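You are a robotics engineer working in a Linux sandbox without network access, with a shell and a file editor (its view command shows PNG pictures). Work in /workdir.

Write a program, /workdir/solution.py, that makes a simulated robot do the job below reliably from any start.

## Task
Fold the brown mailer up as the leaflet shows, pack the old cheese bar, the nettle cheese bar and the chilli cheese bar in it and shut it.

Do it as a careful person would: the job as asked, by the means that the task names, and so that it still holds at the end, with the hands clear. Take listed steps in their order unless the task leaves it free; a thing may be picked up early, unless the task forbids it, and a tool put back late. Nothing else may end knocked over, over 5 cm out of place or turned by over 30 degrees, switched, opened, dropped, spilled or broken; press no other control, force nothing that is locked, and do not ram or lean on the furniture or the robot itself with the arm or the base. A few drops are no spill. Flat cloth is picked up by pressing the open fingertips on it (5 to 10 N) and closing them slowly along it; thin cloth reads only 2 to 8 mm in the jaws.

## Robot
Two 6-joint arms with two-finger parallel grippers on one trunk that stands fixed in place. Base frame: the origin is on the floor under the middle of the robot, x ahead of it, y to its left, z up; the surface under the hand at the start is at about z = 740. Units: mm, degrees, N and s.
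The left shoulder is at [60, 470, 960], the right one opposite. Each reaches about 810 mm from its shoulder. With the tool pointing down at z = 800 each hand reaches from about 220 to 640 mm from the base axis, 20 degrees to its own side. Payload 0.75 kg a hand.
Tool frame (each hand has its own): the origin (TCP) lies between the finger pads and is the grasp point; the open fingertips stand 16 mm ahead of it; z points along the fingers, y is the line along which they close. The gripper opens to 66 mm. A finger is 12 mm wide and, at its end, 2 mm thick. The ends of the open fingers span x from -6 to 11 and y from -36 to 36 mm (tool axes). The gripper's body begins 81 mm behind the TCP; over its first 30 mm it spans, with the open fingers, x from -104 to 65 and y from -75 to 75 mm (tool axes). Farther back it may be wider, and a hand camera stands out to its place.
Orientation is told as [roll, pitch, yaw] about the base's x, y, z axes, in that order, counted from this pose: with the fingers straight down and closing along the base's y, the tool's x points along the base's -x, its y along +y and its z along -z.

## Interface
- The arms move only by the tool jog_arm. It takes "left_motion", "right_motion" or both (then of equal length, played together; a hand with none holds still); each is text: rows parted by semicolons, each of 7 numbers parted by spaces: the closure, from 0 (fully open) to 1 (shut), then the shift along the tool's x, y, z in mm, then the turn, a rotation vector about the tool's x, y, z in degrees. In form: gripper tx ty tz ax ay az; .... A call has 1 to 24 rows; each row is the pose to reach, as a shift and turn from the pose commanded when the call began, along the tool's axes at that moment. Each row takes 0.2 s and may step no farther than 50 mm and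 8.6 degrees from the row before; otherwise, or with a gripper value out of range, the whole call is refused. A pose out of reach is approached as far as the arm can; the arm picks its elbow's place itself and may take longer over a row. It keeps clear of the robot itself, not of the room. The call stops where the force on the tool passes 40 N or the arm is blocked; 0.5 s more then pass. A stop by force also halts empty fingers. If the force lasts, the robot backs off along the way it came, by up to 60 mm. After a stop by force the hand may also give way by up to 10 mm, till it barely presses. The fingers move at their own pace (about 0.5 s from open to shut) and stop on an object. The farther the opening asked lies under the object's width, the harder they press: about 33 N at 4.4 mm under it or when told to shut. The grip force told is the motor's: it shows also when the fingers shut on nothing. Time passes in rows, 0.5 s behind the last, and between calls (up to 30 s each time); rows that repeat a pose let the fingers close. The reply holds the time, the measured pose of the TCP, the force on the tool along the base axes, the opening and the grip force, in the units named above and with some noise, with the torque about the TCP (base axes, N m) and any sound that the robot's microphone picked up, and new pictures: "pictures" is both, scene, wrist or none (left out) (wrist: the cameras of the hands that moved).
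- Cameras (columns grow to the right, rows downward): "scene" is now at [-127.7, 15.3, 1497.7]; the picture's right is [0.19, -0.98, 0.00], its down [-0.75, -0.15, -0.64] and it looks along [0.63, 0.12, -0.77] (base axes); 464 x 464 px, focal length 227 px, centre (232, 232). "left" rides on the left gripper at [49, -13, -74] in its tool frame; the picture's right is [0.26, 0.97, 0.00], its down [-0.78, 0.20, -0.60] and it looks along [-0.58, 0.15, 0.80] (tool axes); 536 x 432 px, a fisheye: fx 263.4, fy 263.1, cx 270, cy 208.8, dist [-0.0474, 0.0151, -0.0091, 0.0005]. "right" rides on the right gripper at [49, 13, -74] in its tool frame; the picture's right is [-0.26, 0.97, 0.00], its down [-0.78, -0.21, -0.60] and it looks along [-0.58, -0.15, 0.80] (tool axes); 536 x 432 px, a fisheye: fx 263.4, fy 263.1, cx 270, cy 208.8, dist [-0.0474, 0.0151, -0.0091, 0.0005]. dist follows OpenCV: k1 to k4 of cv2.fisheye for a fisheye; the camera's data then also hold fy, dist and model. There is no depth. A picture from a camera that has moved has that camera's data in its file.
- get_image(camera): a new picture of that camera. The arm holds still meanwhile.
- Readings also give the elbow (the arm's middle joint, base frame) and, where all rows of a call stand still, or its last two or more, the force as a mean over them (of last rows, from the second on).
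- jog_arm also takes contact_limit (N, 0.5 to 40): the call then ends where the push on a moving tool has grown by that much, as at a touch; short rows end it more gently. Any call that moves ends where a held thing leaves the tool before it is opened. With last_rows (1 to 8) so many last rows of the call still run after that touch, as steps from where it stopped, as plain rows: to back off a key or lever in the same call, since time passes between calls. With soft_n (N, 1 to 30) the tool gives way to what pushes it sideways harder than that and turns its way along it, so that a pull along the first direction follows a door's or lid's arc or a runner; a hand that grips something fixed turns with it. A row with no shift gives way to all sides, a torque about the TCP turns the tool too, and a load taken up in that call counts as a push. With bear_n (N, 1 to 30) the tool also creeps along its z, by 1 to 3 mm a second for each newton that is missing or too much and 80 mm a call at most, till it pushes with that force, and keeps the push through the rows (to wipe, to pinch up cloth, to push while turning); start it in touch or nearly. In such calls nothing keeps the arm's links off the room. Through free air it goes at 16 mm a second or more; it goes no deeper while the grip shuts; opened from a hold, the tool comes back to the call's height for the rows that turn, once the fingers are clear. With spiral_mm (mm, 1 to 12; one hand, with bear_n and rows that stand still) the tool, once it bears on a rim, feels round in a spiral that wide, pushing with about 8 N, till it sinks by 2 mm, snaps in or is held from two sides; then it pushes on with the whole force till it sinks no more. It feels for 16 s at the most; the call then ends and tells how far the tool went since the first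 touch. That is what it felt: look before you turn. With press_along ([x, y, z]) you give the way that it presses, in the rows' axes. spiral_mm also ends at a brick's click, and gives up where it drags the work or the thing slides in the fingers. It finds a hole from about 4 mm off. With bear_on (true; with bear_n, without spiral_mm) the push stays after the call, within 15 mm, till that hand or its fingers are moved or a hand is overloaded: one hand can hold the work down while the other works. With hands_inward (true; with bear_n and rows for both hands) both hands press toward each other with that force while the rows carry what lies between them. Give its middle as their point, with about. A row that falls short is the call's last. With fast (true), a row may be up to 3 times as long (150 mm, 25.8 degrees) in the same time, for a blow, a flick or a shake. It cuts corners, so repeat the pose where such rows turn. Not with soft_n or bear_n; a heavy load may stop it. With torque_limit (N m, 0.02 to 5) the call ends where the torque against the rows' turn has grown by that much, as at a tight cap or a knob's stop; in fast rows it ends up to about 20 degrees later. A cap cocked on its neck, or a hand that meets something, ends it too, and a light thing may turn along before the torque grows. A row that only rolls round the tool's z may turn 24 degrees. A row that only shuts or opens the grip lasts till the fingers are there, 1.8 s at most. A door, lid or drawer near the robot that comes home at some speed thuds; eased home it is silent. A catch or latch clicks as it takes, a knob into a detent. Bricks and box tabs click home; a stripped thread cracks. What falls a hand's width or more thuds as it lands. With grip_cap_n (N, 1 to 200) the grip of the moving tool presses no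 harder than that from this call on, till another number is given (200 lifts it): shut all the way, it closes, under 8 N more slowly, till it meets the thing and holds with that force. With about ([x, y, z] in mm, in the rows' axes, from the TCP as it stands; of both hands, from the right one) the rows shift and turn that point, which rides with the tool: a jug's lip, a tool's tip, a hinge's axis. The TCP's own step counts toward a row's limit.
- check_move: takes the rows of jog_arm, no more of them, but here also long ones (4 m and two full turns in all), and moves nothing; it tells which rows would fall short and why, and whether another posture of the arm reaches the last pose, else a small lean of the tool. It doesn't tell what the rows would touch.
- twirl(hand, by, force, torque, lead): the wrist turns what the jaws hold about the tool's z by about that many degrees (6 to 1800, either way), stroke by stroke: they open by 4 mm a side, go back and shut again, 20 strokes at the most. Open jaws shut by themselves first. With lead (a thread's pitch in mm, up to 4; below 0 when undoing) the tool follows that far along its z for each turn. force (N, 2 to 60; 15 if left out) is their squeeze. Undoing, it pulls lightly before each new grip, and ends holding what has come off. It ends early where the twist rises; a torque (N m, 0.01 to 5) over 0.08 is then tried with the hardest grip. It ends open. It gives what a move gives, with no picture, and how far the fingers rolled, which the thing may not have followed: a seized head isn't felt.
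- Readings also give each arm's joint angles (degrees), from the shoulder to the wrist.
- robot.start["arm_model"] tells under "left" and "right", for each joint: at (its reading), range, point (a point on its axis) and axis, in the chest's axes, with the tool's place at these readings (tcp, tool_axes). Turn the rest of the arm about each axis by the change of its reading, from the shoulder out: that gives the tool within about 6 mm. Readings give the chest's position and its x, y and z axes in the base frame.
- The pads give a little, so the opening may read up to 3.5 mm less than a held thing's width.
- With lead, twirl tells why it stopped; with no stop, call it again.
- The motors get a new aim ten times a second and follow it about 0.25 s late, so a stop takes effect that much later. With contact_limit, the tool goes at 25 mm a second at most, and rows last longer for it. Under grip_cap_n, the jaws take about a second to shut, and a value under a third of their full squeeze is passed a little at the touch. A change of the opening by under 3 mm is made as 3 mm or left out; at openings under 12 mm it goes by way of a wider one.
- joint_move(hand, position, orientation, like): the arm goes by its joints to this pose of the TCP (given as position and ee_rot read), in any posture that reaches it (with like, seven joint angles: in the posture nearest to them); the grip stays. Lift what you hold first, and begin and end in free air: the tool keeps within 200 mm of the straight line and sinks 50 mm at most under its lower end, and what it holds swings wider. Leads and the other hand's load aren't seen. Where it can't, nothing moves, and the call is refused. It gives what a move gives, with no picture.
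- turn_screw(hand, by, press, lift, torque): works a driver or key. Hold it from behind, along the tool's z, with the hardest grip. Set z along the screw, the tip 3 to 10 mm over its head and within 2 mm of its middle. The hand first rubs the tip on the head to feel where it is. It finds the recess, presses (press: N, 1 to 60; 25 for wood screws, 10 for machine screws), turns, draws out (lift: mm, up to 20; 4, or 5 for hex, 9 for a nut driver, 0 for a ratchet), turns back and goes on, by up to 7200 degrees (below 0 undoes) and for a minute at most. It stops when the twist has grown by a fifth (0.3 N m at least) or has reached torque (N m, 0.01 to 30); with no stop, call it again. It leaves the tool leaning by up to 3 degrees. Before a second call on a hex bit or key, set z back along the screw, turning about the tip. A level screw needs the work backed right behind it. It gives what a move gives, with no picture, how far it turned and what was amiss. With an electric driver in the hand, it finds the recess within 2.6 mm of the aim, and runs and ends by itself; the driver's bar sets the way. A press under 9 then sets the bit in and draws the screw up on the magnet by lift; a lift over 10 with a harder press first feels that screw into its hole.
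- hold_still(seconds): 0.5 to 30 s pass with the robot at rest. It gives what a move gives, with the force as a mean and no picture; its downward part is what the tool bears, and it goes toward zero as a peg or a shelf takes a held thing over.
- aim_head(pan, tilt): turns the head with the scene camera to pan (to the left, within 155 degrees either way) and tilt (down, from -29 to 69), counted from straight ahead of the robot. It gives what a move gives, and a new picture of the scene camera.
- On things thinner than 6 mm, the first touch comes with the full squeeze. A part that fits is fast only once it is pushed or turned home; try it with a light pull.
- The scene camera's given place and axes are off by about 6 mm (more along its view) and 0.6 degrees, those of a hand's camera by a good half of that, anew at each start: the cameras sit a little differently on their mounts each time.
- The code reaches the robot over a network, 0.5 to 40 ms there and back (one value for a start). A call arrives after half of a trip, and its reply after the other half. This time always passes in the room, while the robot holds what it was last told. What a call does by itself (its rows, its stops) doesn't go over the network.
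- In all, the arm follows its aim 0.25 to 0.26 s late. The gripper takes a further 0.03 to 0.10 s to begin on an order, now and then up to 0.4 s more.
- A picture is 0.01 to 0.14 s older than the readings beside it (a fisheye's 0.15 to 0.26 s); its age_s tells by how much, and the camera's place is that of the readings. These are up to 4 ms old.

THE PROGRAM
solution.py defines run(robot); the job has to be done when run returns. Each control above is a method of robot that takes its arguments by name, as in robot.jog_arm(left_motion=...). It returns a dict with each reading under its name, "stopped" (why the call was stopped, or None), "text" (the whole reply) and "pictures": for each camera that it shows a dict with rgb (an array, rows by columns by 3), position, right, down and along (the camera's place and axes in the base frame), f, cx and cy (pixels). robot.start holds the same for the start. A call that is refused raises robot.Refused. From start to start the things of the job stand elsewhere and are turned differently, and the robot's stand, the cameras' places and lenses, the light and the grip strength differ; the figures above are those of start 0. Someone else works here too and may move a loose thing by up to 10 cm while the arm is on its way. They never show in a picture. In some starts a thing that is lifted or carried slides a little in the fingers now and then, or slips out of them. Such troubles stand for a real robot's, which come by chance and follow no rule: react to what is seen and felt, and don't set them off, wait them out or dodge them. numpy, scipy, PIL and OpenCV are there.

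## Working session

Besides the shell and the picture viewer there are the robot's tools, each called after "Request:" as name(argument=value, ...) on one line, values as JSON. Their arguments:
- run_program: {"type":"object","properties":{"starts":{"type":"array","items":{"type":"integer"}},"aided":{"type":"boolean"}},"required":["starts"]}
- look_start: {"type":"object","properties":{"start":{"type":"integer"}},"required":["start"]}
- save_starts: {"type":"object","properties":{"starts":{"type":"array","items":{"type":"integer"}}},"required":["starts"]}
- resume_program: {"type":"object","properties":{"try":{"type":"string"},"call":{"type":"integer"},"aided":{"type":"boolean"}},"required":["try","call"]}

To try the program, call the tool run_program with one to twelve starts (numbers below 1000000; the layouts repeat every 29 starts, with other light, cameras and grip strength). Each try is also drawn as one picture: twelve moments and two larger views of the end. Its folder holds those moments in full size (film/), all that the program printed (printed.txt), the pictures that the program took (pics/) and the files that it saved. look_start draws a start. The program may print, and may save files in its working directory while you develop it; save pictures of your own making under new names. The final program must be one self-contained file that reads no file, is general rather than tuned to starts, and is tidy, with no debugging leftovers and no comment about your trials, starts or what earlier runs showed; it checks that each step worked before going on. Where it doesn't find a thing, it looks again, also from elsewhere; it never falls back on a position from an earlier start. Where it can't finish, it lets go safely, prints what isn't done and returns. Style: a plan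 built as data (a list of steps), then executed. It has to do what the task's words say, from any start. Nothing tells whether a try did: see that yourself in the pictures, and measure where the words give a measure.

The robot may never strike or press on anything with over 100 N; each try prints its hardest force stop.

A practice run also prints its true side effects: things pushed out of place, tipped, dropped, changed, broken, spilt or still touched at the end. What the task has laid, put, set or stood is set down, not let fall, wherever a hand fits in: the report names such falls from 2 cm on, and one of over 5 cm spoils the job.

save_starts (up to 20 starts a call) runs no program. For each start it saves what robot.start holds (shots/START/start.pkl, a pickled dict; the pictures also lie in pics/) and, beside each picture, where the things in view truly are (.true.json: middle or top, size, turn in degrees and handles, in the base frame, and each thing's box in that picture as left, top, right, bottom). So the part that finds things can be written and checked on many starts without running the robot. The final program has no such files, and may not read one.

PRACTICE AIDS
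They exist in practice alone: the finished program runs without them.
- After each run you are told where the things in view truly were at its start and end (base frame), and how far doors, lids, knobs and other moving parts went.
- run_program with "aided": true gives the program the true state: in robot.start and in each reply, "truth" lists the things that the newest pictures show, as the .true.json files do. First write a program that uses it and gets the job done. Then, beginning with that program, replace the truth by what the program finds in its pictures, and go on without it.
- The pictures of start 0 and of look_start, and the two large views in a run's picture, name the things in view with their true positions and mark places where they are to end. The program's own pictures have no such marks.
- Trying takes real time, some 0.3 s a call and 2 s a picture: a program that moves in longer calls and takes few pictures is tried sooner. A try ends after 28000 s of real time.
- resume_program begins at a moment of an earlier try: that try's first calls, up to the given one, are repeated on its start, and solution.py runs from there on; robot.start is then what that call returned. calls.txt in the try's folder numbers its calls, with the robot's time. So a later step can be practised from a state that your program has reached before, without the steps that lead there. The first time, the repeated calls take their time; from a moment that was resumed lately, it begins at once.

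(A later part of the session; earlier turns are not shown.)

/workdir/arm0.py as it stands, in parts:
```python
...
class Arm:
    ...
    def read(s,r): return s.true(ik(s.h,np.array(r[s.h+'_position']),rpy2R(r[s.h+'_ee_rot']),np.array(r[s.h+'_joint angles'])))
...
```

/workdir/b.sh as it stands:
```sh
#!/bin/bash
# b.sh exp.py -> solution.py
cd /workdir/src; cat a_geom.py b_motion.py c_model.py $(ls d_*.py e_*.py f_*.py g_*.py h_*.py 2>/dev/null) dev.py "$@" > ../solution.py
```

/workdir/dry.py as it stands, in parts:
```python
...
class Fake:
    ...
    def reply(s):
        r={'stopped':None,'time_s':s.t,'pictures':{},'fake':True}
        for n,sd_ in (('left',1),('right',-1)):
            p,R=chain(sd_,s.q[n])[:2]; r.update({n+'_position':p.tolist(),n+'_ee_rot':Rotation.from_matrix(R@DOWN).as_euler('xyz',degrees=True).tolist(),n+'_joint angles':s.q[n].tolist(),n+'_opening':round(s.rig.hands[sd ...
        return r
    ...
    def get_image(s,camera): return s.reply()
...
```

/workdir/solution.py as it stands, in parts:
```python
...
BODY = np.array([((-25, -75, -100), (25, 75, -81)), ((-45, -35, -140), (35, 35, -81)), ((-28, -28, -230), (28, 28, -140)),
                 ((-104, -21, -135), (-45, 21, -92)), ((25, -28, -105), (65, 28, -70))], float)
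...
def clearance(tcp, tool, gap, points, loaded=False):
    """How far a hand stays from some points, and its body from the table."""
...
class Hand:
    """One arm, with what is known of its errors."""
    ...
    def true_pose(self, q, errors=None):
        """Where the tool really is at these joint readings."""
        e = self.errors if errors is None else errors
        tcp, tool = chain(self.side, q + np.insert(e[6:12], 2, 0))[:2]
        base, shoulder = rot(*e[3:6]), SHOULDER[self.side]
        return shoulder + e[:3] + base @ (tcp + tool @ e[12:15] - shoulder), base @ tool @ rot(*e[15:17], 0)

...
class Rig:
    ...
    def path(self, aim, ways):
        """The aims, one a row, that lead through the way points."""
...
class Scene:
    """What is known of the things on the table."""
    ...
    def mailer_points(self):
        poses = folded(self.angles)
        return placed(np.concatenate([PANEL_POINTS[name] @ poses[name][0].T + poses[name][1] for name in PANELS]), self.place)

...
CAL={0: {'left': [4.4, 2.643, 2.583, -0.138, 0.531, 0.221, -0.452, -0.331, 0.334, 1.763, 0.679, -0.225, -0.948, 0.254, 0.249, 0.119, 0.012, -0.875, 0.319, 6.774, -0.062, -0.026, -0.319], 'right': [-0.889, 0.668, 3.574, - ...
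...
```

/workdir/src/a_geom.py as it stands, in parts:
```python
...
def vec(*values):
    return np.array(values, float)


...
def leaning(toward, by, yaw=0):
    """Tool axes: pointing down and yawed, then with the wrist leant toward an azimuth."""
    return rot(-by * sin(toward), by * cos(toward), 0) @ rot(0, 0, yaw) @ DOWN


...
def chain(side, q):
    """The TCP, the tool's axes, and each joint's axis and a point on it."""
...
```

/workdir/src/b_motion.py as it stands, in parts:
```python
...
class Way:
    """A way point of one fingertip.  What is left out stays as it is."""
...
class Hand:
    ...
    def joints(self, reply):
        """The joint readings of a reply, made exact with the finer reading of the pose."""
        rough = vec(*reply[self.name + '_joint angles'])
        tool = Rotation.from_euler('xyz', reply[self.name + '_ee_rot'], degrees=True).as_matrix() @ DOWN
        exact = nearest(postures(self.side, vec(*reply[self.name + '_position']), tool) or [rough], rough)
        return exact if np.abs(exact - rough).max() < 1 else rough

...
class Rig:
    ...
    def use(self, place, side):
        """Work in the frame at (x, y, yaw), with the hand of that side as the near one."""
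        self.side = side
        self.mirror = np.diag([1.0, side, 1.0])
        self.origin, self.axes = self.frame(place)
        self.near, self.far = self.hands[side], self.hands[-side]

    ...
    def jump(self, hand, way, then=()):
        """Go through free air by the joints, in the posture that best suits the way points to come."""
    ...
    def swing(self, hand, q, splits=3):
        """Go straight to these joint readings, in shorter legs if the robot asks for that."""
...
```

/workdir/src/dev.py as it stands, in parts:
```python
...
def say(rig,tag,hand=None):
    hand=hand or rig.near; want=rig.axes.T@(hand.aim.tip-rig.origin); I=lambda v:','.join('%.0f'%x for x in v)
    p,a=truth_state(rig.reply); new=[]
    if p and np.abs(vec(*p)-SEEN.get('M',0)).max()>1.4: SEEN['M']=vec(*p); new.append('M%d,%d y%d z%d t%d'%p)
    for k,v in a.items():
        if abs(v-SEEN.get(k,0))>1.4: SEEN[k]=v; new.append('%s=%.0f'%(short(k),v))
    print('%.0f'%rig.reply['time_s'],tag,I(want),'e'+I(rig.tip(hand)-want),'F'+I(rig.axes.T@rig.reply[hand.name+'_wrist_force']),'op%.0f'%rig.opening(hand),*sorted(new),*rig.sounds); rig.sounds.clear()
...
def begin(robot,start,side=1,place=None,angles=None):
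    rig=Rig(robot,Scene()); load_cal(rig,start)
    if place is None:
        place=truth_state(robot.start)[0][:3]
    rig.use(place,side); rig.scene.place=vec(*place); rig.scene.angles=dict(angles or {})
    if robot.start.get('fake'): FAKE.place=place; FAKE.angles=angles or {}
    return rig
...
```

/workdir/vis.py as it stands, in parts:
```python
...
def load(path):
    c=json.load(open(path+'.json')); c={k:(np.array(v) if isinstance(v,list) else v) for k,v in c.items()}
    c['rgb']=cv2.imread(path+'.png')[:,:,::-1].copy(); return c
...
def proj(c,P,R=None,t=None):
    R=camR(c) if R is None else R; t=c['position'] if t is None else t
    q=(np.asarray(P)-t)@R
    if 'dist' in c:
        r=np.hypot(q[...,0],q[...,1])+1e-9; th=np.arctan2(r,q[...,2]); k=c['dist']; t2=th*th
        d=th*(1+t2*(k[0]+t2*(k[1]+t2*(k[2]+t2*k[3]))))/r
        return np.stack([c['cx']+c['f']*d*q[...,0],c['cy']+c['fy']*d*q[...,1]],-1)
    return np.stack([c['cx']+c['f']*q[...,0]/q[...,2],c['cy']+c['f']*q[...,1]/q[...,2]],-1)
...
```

Request:
resume_program(try="runs/051_start19", call=201, aided=true)

```text
start 19: the program crashed; ended at 523 s after 6 calls; force stops 1, the hardest at 40 N; side effects: bar nettle is still touched; cheese mailer lid is still touched; cheese mailer left dust is still touched; picture: runs/052_start19/film.png
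truly, at the start (base frame, mm): brown mailer middle [370.0, 39.0, 741.0], turned -95.0 degrees; old cheese bar middle [411.0, 369.0, 749.0], turned -141.0 degrees; brown mailer inside top [374.0, 39.0, 743.0], turned -95.0 degrees; nettle cheese bar middle [654.0, 180.0, 749.0], turned -92.0 degrees; chilli cheese bar middle [436.0, -393.0, 749.0], turned 121.0 degrees; brown mailer left inner wall middle [387.0, 236.0, 741.0], turned to 0.0 degrees (shut 90.0, open 0.0); brown mailer left wall top middle [384.0, 204.0, 741.0], turned to 0.0 degrees (shut 90.0, open 0.0); brown mailer left outer wall middle [382.0, 172.0, 741.0], turned to -0.0 degrees (shut 90.0, open 0.0); brown mailer left back ear middle [468.0, 157.0, 741.0], turned to 0.0 degrees (shut 90.0, open 0.0); brown mailer left front ear middle [294.0, 172.0, 741.0], turned to -0.0 degrees (shut 90.0, open 0.0); brown mailer right wall top middle [356.0, -126.0, 741.0], turned to 0.0 degrees (shut 90.0, open 0.0); brown mailer right inner wall middle [353.0, -158.0, 741.0], turned to 0.0 degrees (shut 90.0, open 0.0); brown mailer right outer wall middle [359.0, -93.0, 741.0], turned to -0.0 degrees (shut 90.0, open 0.0); brown mailer right front ear middle [272.0, -79.0, 741.0], turned to -0.0 degrees (shut 90.0, open 0.0); brown mailer left lid wing middle [556.0, 137.0, 741.0], turned to 0.0 degrees (shut 90.0, open 0.0); brown mailer right back ear middle [446.0, -94.0, 741.0], turned to 0.0 degrees (shut 90.0, open 0.0)
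truly, at the end (base frame, mm): brown mailer middle [302.0, -61.0, 741.0], turned -66.0 degrees; old cheese bar middle [319.0, -104.0, 752.0], turned 22.0 degrees; brown mailer inside top [305.0, -59.0, 743.0], turned -66.0 degrees; nettle cheese bar middle [385.0, 39.0, 794.0], turned -1.0 degrees; chilli cheese bar middle [436.0, -393.0, 749.0], turned 121.0 degrees; brown mailer right lid wing middle [383.0, -149.0, 856.0], turned to 1.2 degrees (shut 90.0, open 0.0); brown mailer back wall middle [355.0, -37.0, 771.0], turned to 91.3 degrees (shut 90.0, open 0.0); brown mailer left back ear middle [290.0, 44.0, 769.0], turned to 89.5 degrees (shut 90.0, open 0.0); brown mailer left lid wing middle [289.0, 58.0, 856.0], turned to 1.6 degrees (shut 90.0, open 0.0); brown mailer right wall top middle [343.0, -152.0, 801.0], turned to 86.9 degrees (shut 90.0, open 0.0); brown mailer lid middle [337.0, -45.0, 855.0], turned to 17.8 degrees (shut 90.0, open 0.0); brown mailer left wall top middle [260.0, 31.0, 801.0], turned to 87.8 degrees (shut 90.0, open 0.0); brown mailer left inner wall middle [262.0, 27.0, 772.0], turned to 91.5 degrees (shut 90.0, open 0.0); brown mailer left outer wall middle [259.0, 34.0, 771.0], turned to 89.5 degrees (shut 90.0, open 0.0); brown mailer right outer wall middle [344.0, -155.0, 771.0], turned to 89.5 degrees (shut 90.0, open 0.0); brown mailer right inner wall middle [341.0, -149.0, 772.0], turned to 92.4 degrees (shut 90.0, open 0.0)
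truly, parts that move: brown mailer left inner wall turns from 90 (shut) to 0 (open) degrees: 0 at the start, 0 to 91.5 on the way, 91.5 at the end; brown mailer left wall top turns from 90 (shut) to 0 (open) degrees: 0 at the start, 0 to 87.9 on the way, 87.8 at the end; brown mailer left outer wall turns from 90 (shut) to 0 (open) degrees: -0 at the start, -0 to 89.5 on the way, 89.5 at the end; brown mailer left back ear turns from 90 (shut) to 0 (open) degrees: 0 at the start, 0 to 89.5 on the way, 89.5 at the end; brown mailer left front ear turns from 90 (shut) to 0 (open) degrees: -0 at the start, -0 to 89.5 on the way, 89.5 at the end; brown mailer right wall top turns from 90 (shut) to 0 (open) degrees: 0 at the start, 0 to 87 on the way, 86.9 at the end; brown mailer right inner wall turns from 90 (shut) to 0 (open) degrees: 0 at the start, 0 to 92.4 on the way, 92.4 at the end; brown mailer right outer wall turns from 90 (shut) to 0 (open) degrees: -0 at the start, -0 to 89.5 on the way, 89.5 at the end
518 start -3,188,91 e0,0,0 F6,-7,-4 op46 Lbe=90 Li=92 Lo=90 Lt=88 M298,25 y39 z741 t0 Ro=90 Rt=87 b=91
time_s: 517.6
left_position: [372.3, 211.5, 846.8]
left_ee_rot: [-2.5, 15.6, 171.8]
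left_wrist_force: [5.9, -6.9, -4.1]
left_torque: [0.2, 0.08, -0.04]
left_opening: 45.8
left_finger_force: 5.9
left_joint angles: [45.2, 15.4, 0.0, 115.0, -17.9, 39.9, -129.9]
left_elbow: [156.9, 373.0, 1232.9]
right_position: [341.8, -197.7, 886.2]
right_ee_rot: [1.9, 5.9, -92.7]
right_wrist_force: [0.0, 0.3, 0.0]
right_torque: [0.02, 0.01, -0.01]
right_opening: 0.0
right_finger_force: 21.6
right_joint angles: [42.6, 11.3, 0.0, 110.4, 3.5, 52.7, 133.3]
right_elbow: [146.0, -391.1, 1242.0]
chest position: [-0.1, 0.2, 959.9]
chest axes: [[1.0, 0.0, 0.0], [0.0, 1.0, 0.0], [0.0, 0.0, 1.0]]
head pan, tilt: [1.3, 47.4]
518 w 6,154,89 e0,-1,12 F-5,6,-0 op46
520 w 6,114,89 e1,-1,12 F-5,7,-1 op46 M298,20 y39 z742 t0 l=3
520 w 6,74,89 e1,-0,13 F-5,8,-1 op46 M300,-17 y38 z742 t0 Ri=92 l=4
521 w 6,34,89 e1,-1,14 F-5,9,-1 op46 M298,-57 y38 z741 t0
Traceback (most recent call last):
  File "solution.py", line 983, in run
    rig.move([w],pictures='scene'); say(rig,'w')
    ~~~~~~~~^^^^^^^^^^^^^^^^^^^^^^
  File "solution.py", line 338, in move
    raise Trouble(stop)
<run_path>.Trouble: stopped in row 5 (left hand): the force on the tool passed its limit at 40 N (the readings are from after the stop); the commanded pose is now the measured one
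```

```bash
cd /workdir && cat > src/x2.py <<'EOF'
def run(robot):
    A={'back':86,'front':86,**{(k,s):v for s in (1,-1) for k,v in (('back ear',90),('front ear',90),('outer',90),('top',88),('inner',92))}}
    P=(377,20,-2)
    rig=begin(robot,19,side=1,place=P,angles=A); sc=rig.scene
    say(rig,'start'); h=rig.near; print(h.q)
    q0=h.q.copy(); q1=vec(45.2, 15.4, 0.0, 115.0, -17.9, 39.9, -129.9)
    for t in np.linspace(0,1,7)[1:]:
        rig.swing(h,q0+(q1-q0)*t); say(rig,'w'); robot.get_image(camera='scene')
EOF
./b.sh x2.py
```

```text
(no output)
```

Request:
resume_program(try="runs/051_start19", call=200, aided=true)

```text
start 19: the program ran to its end; ended at 521 s after 12 calls; force stops 0; side effects: bar nettle is still touched; picture: runs/053_start19/film.png
truly, at the start (base frame, mm): brown mailer middle [370.0, 39.0, 741.0], turned -95.0 degrees; old cheese bar middle [411.0, 369.0, 749.0], turned -141.0 degrees; brown mailer inside top [374.0, 39.0, 743.0], turned -95.0 degrees; nettle cheese bar middle [654.0, 180.0, 749.0], turned -92.0 degrees; chilli cheese bar middle [436.0, -393.0, 749.0], turned 121.0 degrees; brown mailer left inner wall middle [387.0, 236.0, 741.0], turned to 0.0 degrees (shut 90.0, open 0.0); brown mailer left wall top middle [384.0, 204.0, 741.0], turned to 0.0 degrees (shut 90.0, open 0.0); brown mailer left outer wall middle [382.0, 172.0, 741.0], turned to -0.0 degrees (shut 90.0, open 0.0); brown mailer left back ear middle [468.0, 157.0, 741.0], turned to 0.0 degrees (shut 90.0, open 0.0); brown mailer left front ear middle [294.0, 172.0, 741.0], turned to -0.0 degrees (shut 90.0, open 0.0); brown mailer right wall top middle [356.0, -126.0, 741.0], turned to 0.0 degrees (shut 90.0, open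 0.0); brown mailer right inner wall middle [353.0, -158.0, 741.0], turned to 0.0 degrees (shut 90.0, open 0.0); brown mailer right outer wall middle [359.0, -93.0, 741.0], turned to -0.0 degrees (shut 90.0, open 0.0); brown mailer right front ear middle [272.0, -79.0, 741.0], turned to -0.0 degrees (shut 90.0, open 0.0); brown mailer left lid wing middle [556.0, 137.0, 741.0], turned to 0.0 degrees (shut 90.0, open 0.0); brown mailer right back ear middle [446.0, -94.0, 741.0], turned to 0.0 degrees (shut 90.0, open 0.0)
truly, at the end (base frame, mm): brown mailer middle [378.0, 19.0, 741.0], turned -92.0 degrees; old cheese bar middle [378.0, -33.0, 752.0], turned -2.0 degrees; brown mailer inside top [382.0, 19.0, 743.0], turned -92.0 degrees; nettle cheese bar middle [388.0, 209.0, 829.0], turned -1.0 degrees; chilli cheese bar middle [436.0, -393.0, 749.0], turned 121.0 degrees; brown mailer left wall top middle [381.0, 120.0, 801.0], turned to 87.9 degrees (shut 90.0, open 0.0); brown mailer left lid wing middle [441.0, 131.0, 859.0], turned to 0.1 degrees (shut 90.0, open 0.0); brown mailer left outer wall middle [381.0, 123.0, 771.0], turned to 89.5 degrees (shut 90.0, open 0.0); brown mailer left front ear middle [348.0, 121.0, 770.0], turned to 89.5 degrees (shut 90.0, open 0.0); brown mailer left inner wall middle [381.0, 116.0, 772.0], turned to 91.4 degrees (shut 90.0, open 0.0); brown mailer left back ear middle [414.0, 118.0, 770.0], turned to 89.5 degrees (shut 90.0, open 0.0); brown mailer right lid wing middle [434.0, -96.0, 859.0], turned to 1.4 degrees (shut 90.0, open 0.0); brown mailer right wall top middle [374.0, -81.0, 801.0], turned to 87.0 degrees (shut 90.0, open 0.0); brown mailer right outer wall middle [374.0, -84.0, 771.0], turned to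 89.5 degrees (shut 90.0, open 0.0); brown mailer right inner wall middle [374.0, -77.0, 772.0], turned to 92.3 degrees (shut 90.0, open 0.0); brown mailer right back ear middle [408.0, -82.0, 770.0], turned to 89.5 degrees (shut 90.0, open 0.0)
truly, parts that move: brown mailer left inner wall turns from 90 (shut) to 0 (open) degrees: 0 at the start, 0 to 91.4 on the way, 91.4 at the end; brown mailer left wall top turns from 90 (shut) to 0 (open) degrees: 0 at the start, 0 to 87.9 on the way, 87.9 at the end; brown mailer left outer wall turns from 90 (shut) to 0 (open) degrees: -0 at the start, -0 to 89.5 on the way, 89.5 at the end; brown mailer left back ear turns from 90 (shut) to 0 (open) degrees: 0 at the start, 0 to 89.5 on the way, 89.5 at the end; brown mailer left front ear turns from 90 (shut) to 0 (open) degrees: -0 at the start, -0 to 89.5 on the way, 89.5 at the end; brown mailer right wall top turns from 90 (shut) to 0 (open) degrees: 0 at the start, 0 to 87 on the way, 87 at the end; brown mailer right inner wall turns from 90 (shut) to 0 (open) degrees: 0 at the start, 0 to 92.3 on the way, 92.3 at the end; brown mailer right outer wall turns from 90 (shut) to 0 (open) degrees: -0 at the start, -0 to 89.5 on the way, 89.5 at the end
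514 start 112,283,74 e0,0,0 F-0,-1,-7 op46 Lbe=90 Li=91 Lo=90 Lt=88 M378,19 y-2 z741 t0 Ri=92 Ro=90 Rt=87
[ 15.   27.7   0.   97.9  17.2  48.1 106.2]
515 w 88,264,73 e-0,0,-5 F9,-3,-4 op46 Lfe=90
516 w 66,249,74 e0,-0,-5 F8,-4,-4 op46
518 w 47,236,77 e0,-0,-4 F8,-5,-4 op46
519 w 31,222,80 e0,0,-4 F7,-4,-3 op46
520 w 15,206,85 e-0,0,-4 F6,-5,-2 op46
521 w -3,188,91 e1,0,-4 F7,-6,-4 op46
```

```bash
cd /workdir && cat > src/x2.py <<'EOF'
def run(robot):
    A={'back':86,'front':86,**{(k,s):v for s in (1,-1) for k,v in (('back ear',90),('front ear',90),('outer',90),('top',88),('inner',92))}}
    P=(377,20,-2)
    rig=begin(robot,19,side=1,place=P,angles=A); sc=rig.scene
    say(rig,'start'); h=rig.near
    q0=h.q.copy(); q1=vec(45.2, 15.4, 0.0, 115.0, -17.9, 39.9, -129.9)
    up=vec(0,-12,0,0,0,0,0)
    rig.swing(h,q0+up); say(rig,'up'); rig.swing(h,q1+up); say(rig,'over'); print(rig.reply['text'][:300]); rig.swing(h,q0+up); say(rig,'back'); rig.swing(h,q0); say(rig,'down')
    rig.swing(h,q1); say(rig,'same'); print(rig.reply['text'][:300])
EOF
./b.sh x2.py
```

```text
(no output)
```

Request:
resume_program(try="runs/051_start19", call=200, aided=true)

```text
start 19: the program ran to its end; ended at 527 s after 5 calls; force stops 0; side effects: bar nettle is still touched; picture: runs/054_start19/film.png
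truly, at the start (base frame, mm): brown mailer middle [370.0, 39.0, 741.0], turned -95.0 degrees; old cheese bar middle [411.0, 369.0, 749.0], turned -141.0 degrees; brown mailer inside top [374.0, 39.0, 743.0], turned -95.0 degrees; nettle cheese bar middle [654.0, 180.0, 749.0], turned -92.0 degrees; chilli cheese bar middle [436.0, -393.0, 749.0], turned 121.0 degrees; brown mailer left inner wall middle [387.0, 236.0, 741.0], turned to 0.0 degrees (shut 90.0, open 0.0); brown mailer left wall top middle [384.0, 204.0, 741.0], turned to 0.0 degrees (shut 90.0, open 0.0); brown mailer left outer wall middle [382.0, 172.0, 741.0], turned to -0.0 degrees (shut 90.0, open 0.0); brown mailer left back ear middle [468.0, 157.0, 741.0], turned to 0.0 degrees (shut 90.0, open 0.0); brown mailer left front ear middle [294.0, 172.0, 741.0], turned to -0.0 degrees (shut 90.0, open 0.0); brown mailer right wall top middle [356.0, -126.0, 741.0], turned to 0.0 degrees (shut 90.0, open 0.0); brown mailer right inner wall middle [353.0, -158.0, 741.0], turned to 0.0 degrees (shut 90.0, open 0.0); brown mailer right outer wall middle [359.0, -93.0, 741.0], turned to -0.0 degrees (shut 90.0, open 0.0); brown mailer right front ear middle [272.0, -79.0, 741.0], turned to -0.0 degrees (shut 90.0, open 0.0); brown mailer left lid wing middle [556.0, 137.0, 741.0], turned to 0.0 degrees (shut 90.0, open 0.0); brown mailer right back ear middle [446.0, -94.0, 741.0], turned to 0.0 degrees (shut 90.0, open 0.0)
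truly, at the end (base frame, mm): brown mailer middle [297.0, 24.0, 741.0], turned -51.0 degrees; old cheese bar middle [329.0, -14.0, 752.0], turned 39.0 degrees; brown mailer inside top [300.0, 27.0, 743.0], turned -51.0 degrees; nettle cheese bar middle [388.0, 208.0, 830.0], turned -1.0 degrees; chilli cheese bar middle [436.0, -393.0, 749.0], turned 121.0 degrees; brown mailer left lid wing middle [269.0, 148.0, 859.0], turned to 0.9 degrees (shut 90.0, open 0.0); brown mailer lid middle [340.0, 59.0, 858.0], turned to 1.3 degrees (shut 90.0, open 0.0); brown mailer back wall middle [342.0, 61.0, 771.0], turned to 91.1 degrees (shut 90.0, open 0.0); brown mailer right wall top middle [359.0, -54.0, 801.0], turned to 86.9 degrees (shut 90.0, open 0.0); brown mailer right front ear middle [333.0, -74.0, 770.0], turned to 89.5 degrees (shut 90.0, open 0.0); brown mailer left wall top middle [234.0, 103.0, 801.0], turned to 87.8 degrees (shut 90.0, open 0.0); brown mailer tuck flap middle [337.0, 57.0, 941.0], turned to -0.0 degrees (shut 90.0, open 0.0); brown mailer right outer wall middle [361.0, -56.0, 771.0], turned to 89.5 degrees (shut 90.0, open 0.0); brown mailer right lid wing middle [411.0, -30.0, 859.0], turned to 1.3 degrees (shut 90.0, open 0.0); brown mailer left outer wall middle [232.0, 105.0, 771.0], turned to 89.5 degrees (shut 90.0, open 0.0); brown mailer right inner wall middle [357.0, -51.0, 772.0], turned to 92.4 degrees (shut 90.0, open 0.0)
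truly, parts that move: brown mailer left inner wall turns from 90 (shut) to 0 (open) degrees: 0 at the start, 0 to 91.5 on the way, 91.5 at the end; brown mailer left wall top turns from 90 (shut) to 0 (open) degrees: 0 at the start, 0 to 87.9 on the way, 87.8 at the end; brown mailer left outer wall turns from 90 (shut) to 0 (open) degrees: -0 at the start, -0 to 89.5 on the way, 89.5 at the end; brown mailer left back ear turns from 90 (shut) to 0 (open) degrees: 0 at the start, 0 to 0 on the way, 0 at the end; brown mailer left front ear turns from 90 (shut) to 0 (open) degrees: -0 at the start, -0 to -0 on the way, -0 at the end; brown mailer right wall top turns from 90 (shut) to 0 (open) degrees: 0 at the start, 0 to 87 on the way, 86.9 at the end; brown mailer right inner wall turns from 90 (shut) to 0 (open) degrees: 0 at the start, 0 to 92.4 on the way, 92.4 at the end; brown mailer right outer wall turns from 90 (shut) to 0 (open) degrees: -0 at the start, -0 to 89.5 on the way, 89.5 at the end
514 start 112,283,74 e0,0,0 F-0,-1,-7 op46 Li=91 Lo=90 Lt=88 M378,19 y-2 z741 t0 Rbe=90 Ri=92 Ro=90 Rt=87
515 up 131,279,174 e-1,0,-7 F3,-1,-4 op46 b=89 f=89
519 over 10,176,180 e1,-1,-2 F5,-6,-2 op46
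time_s: 518.6
left_position: [383.1, 199.8, 931.2]
left_ee_rot: [5.0, 24.7, 174.3]
left_wrist_force: [5.1, -6.1, -1.9]
left_torque: [0.24, 0.1, 0.0]
left_opening: 45.8
left_finger_force: 5.3
left_joint angles: [45.3, 4.0, 0.0, 114.5, -18.0, 40.2, -129.9]
left_elbow: [117.0, 412.8, 1255.4]
right_posi
522 back 131,279,174 e0,1,-5 F10,-2,-2 op46
524 down 112,283,74 e3,-0,8 F2,-0,2 op46
527 same -3,188,91 e0,-1,-3 F5,-6,-2 op46 M297,24 y39 z741 t0 b=91
time_s: 527.2
left_position: [372.5, 211.0, 844.0]
left_ee_rot: [-2.9, 15.2, 171.9]
left_wrist_force: [5.0, -5.8, -2.5]
left_torque: [0.25, 0.06, 0.01]
left_opening: 45.8
left_finger_force: 5.4
left_joint angles: [45.3, 16.1, 0.0, 114.5, -18.0, 40.3, -129.6]
left_elbow: [159.1, 369.9, 1231.9]
right_
```

```bash
cd /workdir && cat > tmp/t1.py <<'EOF'
G={}; exec(open('solution.py').read(),G); globals().update({k:v for k,v in G.items() if not k.startswith('__')})
import pickle
st=pickle.load(open('shots/19/start.pkl','rb')); h=Hand('left',st); h.errors=np.array(CAL[19]['left'][:17])
A={'back':89,'front':86,**{(k,s):v for s in (1,-1) for k,v in (('back ear',90),('front ear',90),('outer',90),('top',88),('inner',92))}}
sc=Scene(vec(378,19,-2),A); P=sc.mailer_points()
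q0=vec(15.,27.7,0.,97.9,17.2,48.1,106.2); q1=vec(45.2, 15.4, 0.0, 115.0, -17.9, 39.9, -129.9)
for a in (0,.25,.5,.75,1):
    row=[]
    for b in np.linspace(0,1,9):
        q=q0+(q1-q0)*a; q[6]=q0[6]+(q1[6]-q0[6])*b
        row.append(clearance(*h.true_pose(q),46,P,True))
    print(a,np.round(row))
for b in np.linspace(0,1,9):
    q=q0+(q1-q0)*b; p,R=h.true_pose(q); print(np.round(p),np.round(p+R@vec(-104,0,-92)),np.round(p+R@vec(65,0,-70)))
EOF
python3 tmp/t1.py
```

```text
0 [50. 50. 50. 50. 50. 50. 50. 50. 50.]
0.25 [50. 50. 50. 50. 50. 50. 50. 50. 50.]
0.5 [37. 47. 39. 38. 47. 39. 39. 48. 37.]
0.75 [34. 34. 29. 35. 35. 33. 33. 33. 30.]
1 [29. 38. 36. 38. 35. 37. 36. 38. 30.]
[496. 308. 828.] [458. 427. 889.] [510. 266. 913.]
[481. 293. 828.] [506. 409. 900.] [455. 247. 908.]
[465. 279. 829.] [542. 355. 917.] [407. 252. 900.]
[450. 265. 831.] [544. 277. 932.] [378. 273. 894.]
[434. 253. 833.] [506. 199. 939.] [374. 296. 893.]
[419. 241. 835.] [435. 146. 936.] [389. 306. 899.]
[403. 229. 838.] [352. 133. 924.] [411. 292. 910.]
[387. 218. 842.] [283. 160. 912.] [423. 256. 922.]
[372. 208. 845.] [247. 212. 905.] [415. 206. 930.]
```

```bash
cd /workdir && cat > src/x2.py <<'EOF'
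def run(robot):
    rig=begin(robot,19,side=1,place=(370,39,-5)); rig.use((0,0,0),1)
    L,R=rig.near,rig.far
    rig.jump(L,Way(at=(380,200,200),turn=leaning(0,0,0),finger=0))
    out=[]
    for yaw in (0,90):
        rig.jump(L,Way(at=(380,200,200),turn=leaning(0,0,yaw),finger=0))
        rig.jump(R,Way(at=(380,-40,250),turn=leaning(-90,60,-90),finger=0))
        r=robot.get_image(camera='right'); out.append((r['pictures']['right'],L.true_pose(L.joints(r)),R.true_pose(R.joints(r)),chain(-1,R.joints(r))[:2]))
    pickle.dump(out,open('hand.pkl','wb'))
EOF
./b.sh x2.py; python3 dry.py; cat vis.py | head -60; cat vfit.py
```

```text
import numpy as np, cv2, json
from kin import *
def load(path):
    c=json.load(open(path+'.json')); c={k:(np.array(v) if isinstance(v,list) else v) for k,v in c.items()}
    c['rgb']=cv2.imread(path+'.png')[:,:,::-1].copy(); return c
def camR(c):
    R=np.column_stack([c['right'],c['down'],c['along']]); u,s,vt=np.linalg.svd(R); return u@vt
def proj(c,P,R=None,t=None):
    R=camR(c) if R is None else R; t=c['position'] if t is None else t
    q=(np.asarray(P)-t)@R
    if 'dist' in c:
        r=np.hypot(q[...,0],q[...,1])+1e-9; th=np.arctan2(r,q[...,2]); k=c['dist']; t2=th*th
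        d=th*(1+t2*(k[0]+t2*(k[1]+t2*(k[2]+t2*k[3]))))/r
        return np.stack([c['cx']+c['f']*d*q[...,0],c['cy']+c['fy']*d*q[...,1]],-1)
    return np.stack([c['cx']+c['f']*q[...,0]/q[...,2],c['cy']+c['f']*q[...,1]/q[...,2]],-1)
def rays(c,uv):
    uv=np.asarray(uv,float)
    x=(uv[...,0]-c['cx'])/c['f']; y=(uv[...,1]-c['cy'])/c.get('fy',c['f'])
    if 'dist' in c:
        d=np.hypot(x,y)+1e-9; th=d.copy(); k=c['dist']
        for _ in range(8):
            t2=th*th; th=d/(1+t2*(k[0]+t2*(k[1]+t2*(k[2]+t2*k[3]))))
        return np.stack([np.sin(th)*x/d,np.sin(th)*y/d,np.cos(th)],-1)
    v=np.stack([x,y,np.ones_like(x)],-1); return v/np.linalg.norm(v,axis=-1,keepdims=True)
def rect(c,cen,yaw,R=None,t=None,s=2.,z=743,xr=(-140,300),yr=(-250,250)):
    X,Y=np.meshgrid(np.arange(xr[1],xr[0],-1/s),np.arange(yr[1],yr[0],-1/s),indexing='ij')
    P=np.stack([X,Y,0*X],-1)@rv([0,0,yaw]).T+[cen[0],cen[1],z]
    uv=proj(c,P,R,t).astype(np.float32)
    return cv2.remap(c['rgb'],uv[...,0],uv[...,1],cv2.INTER_CUBIC)
from vis import *
import pickle
from scipy.optimize import least_squares
from scipy.ndimage import map_coordinates
np.set_printoptions(precision=2,suppress=True,linewidth=200)
def mount(h):
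    s=1 if h=='left' else -1
    return np.array([48.6,-s*12.9,-73.9]),Rot.from_euler('ZYZ',[s*165.2,36.64,-90],degrees=True).as_matrix()
def fpts(o,m=(9.67,-.74,16.06,.17,.18,.5,-.34,.09)):
    x1,x2,z,e,ax,ay,dx,dy=m;P=[];T=[]
    for s in (1,-1):
        c1=np.array([x1,s*(o/2+e),z]);c2=np.array([x2,s*(o/2+e),z]);a=np.array([ax,s*ay,-1]);d=np.array([dx,s*dy,-1])
        for t in np.linspace(2.5,22,10): P.append(c1+a*t);T.append(a*s)
        for t in np.linspace(.25,.75,5): P.append(c2+(c1-c2)*t);T.append(unit(c1-c2)*s)
        for t in np.linspace(4,35,10): P.append(c2+d*t);T.append(-d*s)
    return np.array(P),np.array(T)
def fit_mount(h,pics):
    X=np.zeros(6);P,T=fpts(66);t0,R0_=mount(h)
    for rng in (12,6,3,2):
        obs=[]
        for c in pics:
            t=t0+X[:3];R=R0_@rv(X[3:]);uv=proj(c,P,R,t);tt=proj(c,P+T*.1,R,t)-uv;tt/=np.linalg.norm(tt,axis=1,keepdims=True);n=np.c_[tt[:,1],-tt[:,0]]
            lum=cv2.GaussianBlur(c['rgb'].astype(np.float32).mean(2),(0,0),.6);ss=np.arange(-rng,rng+.01,.25)
            U=uv[:,None]+n[:,None]*ss[:,None];v=map_coordinates(lum,[U[...,1],U[...,0]],order=1)
            if np.mean(v[:,-1]-v[:,0])<0: n=-n;v=v[:,::-1];U=U[:,::-1]
            g=np.gradient(v,axis=1);j=g.argmax(1);ok=(v[:,-1]-v[:,0]>35)&(j>0)&(j<len(ss)-1)
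            obs.append((ok,U[np.arange(len(P)),j],n))
        def res(x):
            uv=proj(pics[0],P,R0_@rv(x[3:]),t0+x[:3])
            return np.r_[np.concatenate([((uv-U)*n).sum(1)[ok] for ok,U,n in obs])/np.sqrt(len(pics)),x/[3,3,3,.3,.3,.3]*.4]
        X=least_squares(res,X,loss='soft_l1',f_scale=.3).x
    return t0+X[:3],R0_@rv(X[3:]),X
HALF=[[(-119,13),(-119,99)],[(-117,104),(-115,130),(-101,156),(-67,156)],[(-58,167),(-54.6,225)],[(-53,227.7),(-44,227.7)],[(-19,227.7),(19,227.7)],[(44,227.7),(53,227.7)],[(54.6,225),(58,167)],[(67,156),(101,156),(115,130),(116.7,106)],
 [(127,108.5),(133,116.5),(141,124),(150,131),(160,137),(170,142),(209.5,142),(227,93)],[(236,87.5),(266,87.5),(273.5,86),(280,82),(284,75.5),(285.5,68),(285.5,0)],
 [(-42,95),(-21,95)][::-1],[(-42,99.7),(-21,99.7)],[(21,95),(42,95)][::-1],[(21,99.7),(42,99.7)]]
HALF[-4:]=[x[::-1] for x in HALF[-4:]]
OP=[];ON=[];OID=[];SEG=[]
for pl in HALF:
    for a,b in zip(pl[:-1],pl[1:]):
        a=np.array(a,float);b=np.array(b,float);L=np.linalg.norm(b-a);t=(b-a)/L;n=np.array([-t[1],t[0]]);k=max(1,int(L/3));SEG.append((a,b))
        for s in (np.arange(k)+.5)/k*L:
            for sg in (1,-1): OP.append([*((a+t*s)*[1,sg]),3]);ON.append([*(n*[1,sg]),0]);OID.append(len(SEG)-1)
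OP=np.array(OP);ON=np.array(ON);OID=np.array(OID)
def fmask(c,t,R,o):
    m=np.zeros(c['rgb'].shape[:2],np.uint8)
    for s in (1,-1):
        V=np.array([(10,0,16),(-1,0,16),(19,25,-34),(19,3,-34),(-18,25,-34),(-18,3,-34),(33,28,-48),(33,4,-48),(-27,28,-56),(-27,5,-56),(22,28,-72),(22,4,-72),(-24,4,-75),(-24,28,-75)],float)+[0,o/2,0];V[:,1]*=s
        for a in V:
            for b in V:
                for cc in V[:2]:
                    e=np.concatenate([np.linspace(a,b,6),np.linspace(b,cc,6),np.linspace(cc,a,6)]);cv2.fillPoly(m,[proj(c,e,R,t).round().astype(np.int32)],1)
    yy,xx=np.mgrid[:432,:536];m|=(np.hypot(xx-270,yy-208.8)>262)|(xx<3)|(yy<3)|(xx>532)|(yy>428)
    return cv2.dilate(m,np.ones((9,9)))
def fit_flat(c,R,t,mask,P=OP,rngs=(22,12,6,3,2)):
    """R,t: camera in blank frame"""
    im=c['rgb'].astype(np.float32);ch=cv2.GaussianBlur(im[...,0]-im[...,2],(0,0),0.7)
    for rng in rngs:
        uv=proj(c,P,R,t);tt=proj(c,P+np.cross(ON,[0,0,.1]),R,t)-uv;n=np.c_[tt[:,1],-tt[:,0]];n/=np.linalg.norm(n,axis=1,keepdims=True);n*=np.sign(((proj(c,P+ON*.1,R,t)-uv)*n).sum(1))[:,None]
        ss=np.arange(-rng,rng+.01,.25);U=uv[:,None]+n[:,None]*ss[:,None];v=map_coordinates(ch,[U[...,1],U[...,0]],order=1)
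        g=-np.gradient(v,axis=1)*4*(map_coordinates(mask,[U[...,1],U[...,0]],order=0,cval=1)==0);k=g.argmax(1);i=np.arange(len(P))
        ok=(g[i,k]>7)&(k>0)&(k<len(ss)-1)&(map_coordinates(mask,[uv[:,1],uv[:,0]],order=0,cval=1)==0)&(np.linalg.norm(P-t,axis=1)<420)
        if rng>6: ok&=OID<len(SEG)-4
        U=U[i,k][ok];nn=n[ok];PP=P[ok]
        res=lambda x:np.r_[((proj(c,PP,rv(x[:3])@R,t+x[3:])-U)*nn).sum(1),x[:3]*.1,x[3:]*.03]
        s=least_squares(res,np.zeros(6),loss='cauchy',f_scale=max(.4,rng/6));R=rv(s.x[:3])@R;t=t+s.x[3:]
    return R,t,ok,U,nn,sTraceback (most recent call last):
  File "/workdir/dry.py", line 94, in <module>
    try: G['run'](fake)
         ~~~~~~~~^^^^^^
  File "<string>", line 982, in run
KeyError: 'right'
```

Request:
run_program(starts=[19], aided=true)

```text
start 19: the program crashed; ended at 4 s after 4 calls; force stops 0; side effects: none; picture: runs/055_start19/film.png
truly, at the start (base frame, mm): brown mailer middle [370.0, 39.0, 741.0], turned -95.0 degrees; old cheese bar middle [411.0, 369.0, 749.0], turned -141.0 degrees; brown mailer inside top [374.0, 39.0, 743.0], turned -95.0 degrees; nettle cheese bar middle [654.0, 180.0, 749.0], turned -92.0 degrees; chilli cheese bar middle [436.0, -393.0, 749.0], turned 121.0 degrees; brown mailer left inner wall middle [387.0, 236.0, 741.0], turned to 0.0 degrees (shut 90.0, open 0.0); brown mailer left wall top middle [384.0, 204.0, 741.0], turned to 0.0 degrees (shut 90.0, open 0.0); brown mailer left outer wall middle [382.0, 172.0, 741.0], turned to -0.0 degrees (shut 90.0, open 0.0); brown mailer left back ear middle [468.0, 157.0, 741.0], turned to 0.0 degrees (shut 90.0, open 0.0); brown mailer left front ear middle [294.0, 172.0, 741.0], turned to -0.0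 degrees (shut 90.0, open 0.0); brown mailer right wall top middle [356.0, -126.0, 741.0], turned to 0.0 degrees (shut 90.0, open 0.0); brown mailer right inner wall middle [353.0, -158.0, 741.0], turned to 0.0 degrees (shut 90.0, open 0.0); brown mailer right outer wall middle [359.0, -93.0, 741.0], turned to -0.0 degrees (shut 90.0, open 0.0); brown mailer right front ear middle [272.0, -79.0, 741.0], turned to -0.0 degrees (shut 90.0, open 0.0); brown mailer left lid wing middle [556.0, 137.0, 741.0], turned to 0.0 degrees (shut 90.0, open 0.0); brown mailer right back ear middle [446.0, -94.0, 741.0], turned to 0.0 degrees (shut 90.0, open 0.0)
truly, at the end (base frame, mm): brown mailer middle [370.0, 39.0, 741.0], turned -95.0 degrees; old cheese bar middle [411.0, 369.0, 749.0], turned -141.0 degrees; brown mailer inside top [374.0, 39.0, 743.0], turned -95.0 degrees; nettle cheese bar middle [654.0, 180.0, 749.0], turned -92.0 degrees; chilli cheese bar middle [436.0, -393.0, 749.0], turned 121.0 degrees; brown mailer left wall top middle [384.0, 204.0, 741.0], turned to 0.0 degrees (shut 90.0, open 0.0); brown mailer left outer wall middle [382.0, 172.0, 741.0], turned to -0.0 degrees (shut 90.0, open 0.0); brown mailer left inner wall middle [387.0, 236.0, 741.0], turned to 0.0 degrees (shut 90.0, open 0.0); brown mailer left front ear middle [294.0, 172.0, 741.0], turned to -0.0 degrees (shut 90.0, open 0.0); brown mailer left back ear middle [468.0, 157.0, 741.0], turned to 0.0 degrees (shut 90.0, open 0.0); brown mailer right outer wall middle [359.0, -93.0, 741.0], turned to -0.0 degrees (shut 90.0, open 0.0); brown mailer right wall top middle [356.0, -126.0, 741.0], turned to 0.0 degrees (shut 90.0, open 0.0); brown mailer right back ear middle [446.0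, -94.0, 741.0], turned to 0.0 degrees (shut 90.0, open 0.0); brown mailer right inner wall middle [353.0, -158.0, 741.0], turned to 0.0 degrees (shut 90.0, open 0.0); brown mailer right front ear middle [272.0, -79.0, 741.0], turned to -0.0 degrees (shut 90.0, open 0.0); brown mailer back wall middle [458.0, 31.0, 741.0], turned to -0.0 degrees (shut 90.0, open 0.0)
truly, parts that move: brown mailer left inner wall turns from 90 (shut) to 0 (open) degrees: 0 at the start, 0 to 0 on the way, 0 at the end; brown mailer left wall top turns from 90 (shut) to 0 (open) degrees: 0 at the start, 0 to 0 on the way, 0 at the end; brown mailer left outer wall turns from 90 (shut) to 0 (open) degrees: -0 at the start, -0 to -0 on the way, -0 at the end; brown mailer left back ear turns from 90 (shut) to 0 (open) degrees: 0 at the start, 0 to 0 on the way, 0 at the end; brown mailer left front ear turns from 90 (shut) to 0 (open) degrees: -0 at the start, -0 to -0 on the way, -0 at the end; brown mailer right wall top turns from 90 (shut) to 0 (open) degrees: 0 at the start, 0 to 0 on the way, 0 at the end; brown mailer right inner wall turns from 90 (shut) to 0 (open) degrees: 0 at the start, 0 to 0 on the way, 0 at the end; brown mailer right outer wall turns from 90 (shut) to 0 (open) degrees: -0 at the start, -0 to -0 on the way, -0 at the end
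Traceback (most recent call last):
  File "solution.py", line 982, in run
    r=robot.get_image(camera='right'); out.append((r['pictures']['right'],L.true_pose(L.joints(r)),R.true_pose(R.joints(r)),chain(-1,R.joints(r))[:2]))
                                                                                      ~~~~~~~~^^^
  File "solution.py", line 225, in joints
    rough = vec(*reply[self.name + '_joint angles'])
                 ~~~~~^^^^^^^^^^^^^^^^^^^^^^^^^^^^^
KeyError: 'left_joint angles'
```

```bash
cd /workdir && sed -i "s/L.joints(r)/L.joints(rig.reply)/; s/R.joints(r)/R.joints(rig.reply)/g; s/^    pickle.dump/    print(r.keys(), r['pictures']['right'].keys(), r['text'])\n    pickle.dump/" src/x2.py && ./b.sh x2.py
```

```text
(no output)
```

Request:
run_program(starts=[19], aided=true)

```text
start 19: the program ran to its end; ended at 6 s after 7 calls; force stops 0; side effects: none; picture: runs/056_start19/film.png
truly, at the start (base frame, mm): brown mailer middle [370.0, 39.0, 741.0], turned -95.0 degrees; old cheese bar middle [411.0, 369.0, 749.0], turned -141.0 degrees; brown mailer inside top [374.0, 39.0, 743.0], turned -95.0 degrees; nettle cheese bar middle [654.0, 180.0, 749.0], turned -92.0 degrees; chilli cheese bar middle [436.0, -393.0, 749.0], turned 121.0 degrees; brown mailer left inner wall middle [387.0, 236.0, 741.0], turned to 0.0 degrees (shut 90.0, open 0.0); brown mailer left wall top middle [384.0, 204.0, 741.0], turned to 0.0 degrees (shut 90.0, open 0.0); brown mailer left outer wall middle [382.0, 172.0, 741.0], turned to -0.0 degrees (shut 90.0, open 0.0); brown mailer left back ear middle [468.0, 157.0, 741.0], turned to 0.0 degrees (shut 90.0, open 0.0); brown mailer left front ear middle [294.0, 172.0, 741.0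], turned to -0.0 degrees (shut 90.0, open 0.0); brown mailer right wall top middle [356.0, -126.0, 741.0], turned to 0.0 degrees (shut 90.0, open 0.0); brown mailer right inner wall middle [353.0, -158.0, 741.0], turned to 0.0 degrees (shut 90.0, open 0.0); brown mailer right outer wall middle [359.0, -93.0, 741.0], turned to -0.0 degrees (shut 90.0, open 0.0); brown mailer right front ear middle [272.0, -79.0, 741.0], turned to -0.0 degrees (shut 90.0, open 0.0); brown mailer left lid wing middle [556.0, 137.0, 741.0], turned to 0.0 degrees (shut 90.0, open 0.0); brown mailer right back ear middle [446.0, -94.0, 741.0], turned to 0.0 degrees (shut 90.0, open 0.0)
truly, at the end (base frame, mm): brown mailer middle [370.0, 39.0, 741.0], turned -95.0 degrees; old cheese bar middle [411.0, 369.0, 749.0], turned -141.0 degrees; brown mailer inside top [374.0, 39.0, 743.0], turned -95.0 degrees; nettle cheese bar middle [654.0, 180.0, 749.0], turned -92.0 degrees; chilli cheese bar middle [436.0, -393.0, 749.0], turned 121.0 degrees; brown mailer left wall top middle [384.0, 204.0, 741.0], turned to 0.0 degrees (shut 90.0, open 0.0); brown mailer left outer wall middle [382.0, 172.0, 741.0], turned to -0.0 degrees (shut 90.0, open 0.0); brown mailer left inner wall middle [387.0, 236.0, 741.0], turned to 0.0 degrees (shut 90.0, open 0.0); brown mailer left front ear middle [294.0, 172.0, 741.0], turned to -0.0 degrees (shut 90.0, open 0.0); brown mailer left back ear middle [468.0, 157.0, 741.0], turned to 0.0 degrees (shut 90.0, open 0.0); brown mailer right outer wall middle [359.0, -93.0, 741.0], turned to -0.0 degrees (shut 90.0, open 0.0); brown mailer right wall top middle [356.0, -126.0, 741.0], turned to 0.0 degrees (shut 90.0, open 0.0); brown mailer right back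 ear middle [446.0, -94.0, 741.0], turned to 0.0 degrees (shut 90.0, open 0.0); brown mailer right inner wall middle [353.0, -158.0, 741.0], turned to 0.0 degrees (shut 90.0, open 0.0); brown mailer right front ear middle [272.0, -79.0, 741.0], turned to -0.0 degrees (shut 90.0, open 0.0); brown mailer back wall middle [458.0, 31.0, 741.0], turned to -0.0 degrees (shut 90.0, open 0.0)
truly, parts that move: brown mailer left inner wall turns from 90 (shut) to 0 (open) degrees: 0 at the start, 0 to 0 on the way, 0 at the end; brown mailer left wall top turns from 90 (shut) to 0 (open) degrees: 0 at the start, 0 to 0 on the way, 0 at the end; brown mailer left outer wall turns from 90 (shut) to 0 (open) degrees: -0 at the start, -0 to -0 on the way, -0 at the end; brown mailer left back ear turns from 90 (shut) to 0 (open) degrees: 0 at the start, 0 to 0 on the way, 0 at the end; brown mailer left front ear turns from 90 (shut) to 0 (open) degrees: -0 at the start, -0 to -0 on the way, -0 at the end; brown mailer right wall top turns from 90 (shut) to 0 (open) degrees: 0 at the start, 0 to 0 on the way, 0 at the end; brown mailer right inner wall turns from 90 (shut) to 0 (open) degrees: 0 at the start, 0 to 0 on the way, 0 at the end; brown mailer right outer wall turns from 90 (shut) to 0 (open) degrees: -0 at the start, -0 to -0 on the way, -0 at the end
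dict_keys(['stopped', 'text', 'taken', 'truth', 'pictures']) dict_keys(['position', 'right', 'down', 'along', 'f', 'cx', 'cy', 'fy', 'dist', 'model', 'age_s', 'rgb']) taken
```

```bash
cd /workdir && cat > tmp/t2.py <<'EOF'
import sys; sys.path.insert(0,'/workdir')
import vis, pickle
G={}; exec(open('solution.py').read(),G); globals().update({k:v for k,v in G.items() if not k.startswith('__')})
out=[]
for c,(pl,Rl),(pr,Rr),(pn,Rn) in pickle.load(open('runs/056_start19/hand.pkl','rb')):
    c={k:(np.array(v) if isinstance(v,list) else v) for k,v in c.items()}
    t=pr+Rr@vec(48.6,12.9,-73.9); R=Rr@Rotation.from_euler('ZYZ',[-165.2,36.64,-90],degrees=True).as_matrix()
    im=cv2.resize(c['rgb'][:,:,::-1],None,fx=2,fy=2,interpolation=cv2.INTER_CUBIC); im=(255*(im/255.)**.6).astype(np.uint8)
    for b in BODY:
        V=np.array(list(itertools.product(*b.T)))
        for i,j in itertools.combinations(range(8),2):
            if (V[i]!=V[j]).sum()==1:
                uv=vis.proj(c,pl+np.linspace(V[i],V[j],8)@Rl.T,R,t)*2+.5; cv2.polylines(im,[(uv*8).astype(np.int32)],False,(0,255,255),1,cv2.LINE_AA,3)
    out.append(im[:560,200:900])
cv2.imwrite('tmp/a.png',np.hstack(out))
EOF
python3 tmp/t2.py
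```

```text
(no output)
```

View /workdir/tmp/a.png

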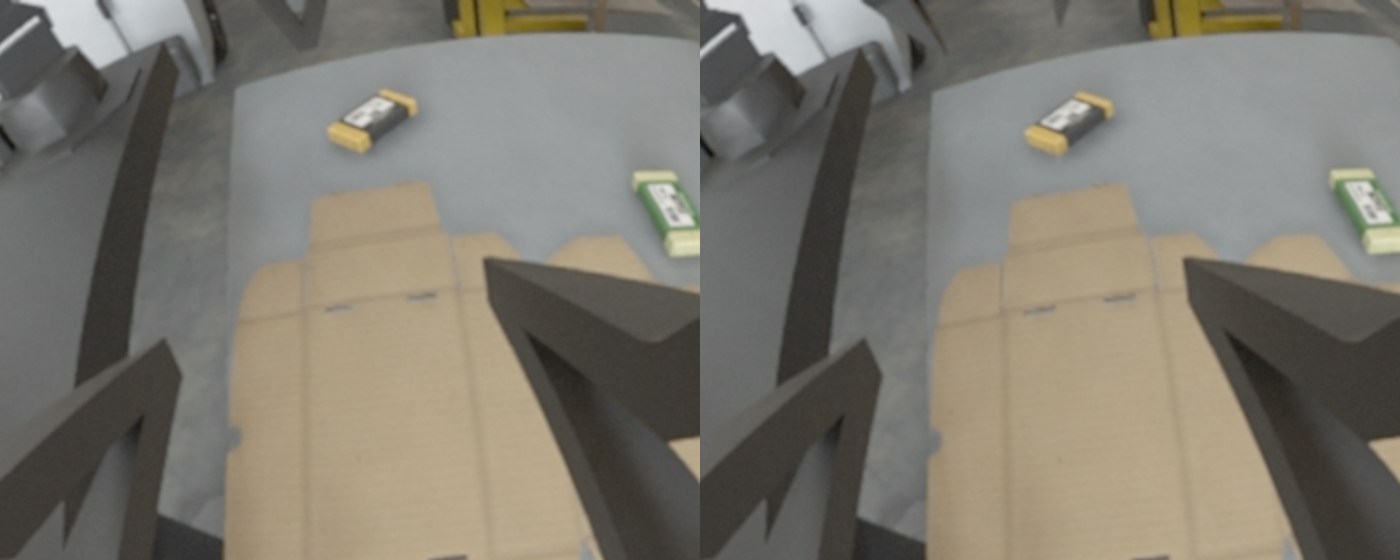

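```bash
cd /workdir && sed -i "s/leaning(-90,60,-90)/leaning(-90,55,90)/; s/Way(at=(380,-40,250)/Way(at=(380,-10,230)/; /print(r.keys/d" src/x2.py && ./b.sh x2.py
```

```text
(no output)
```

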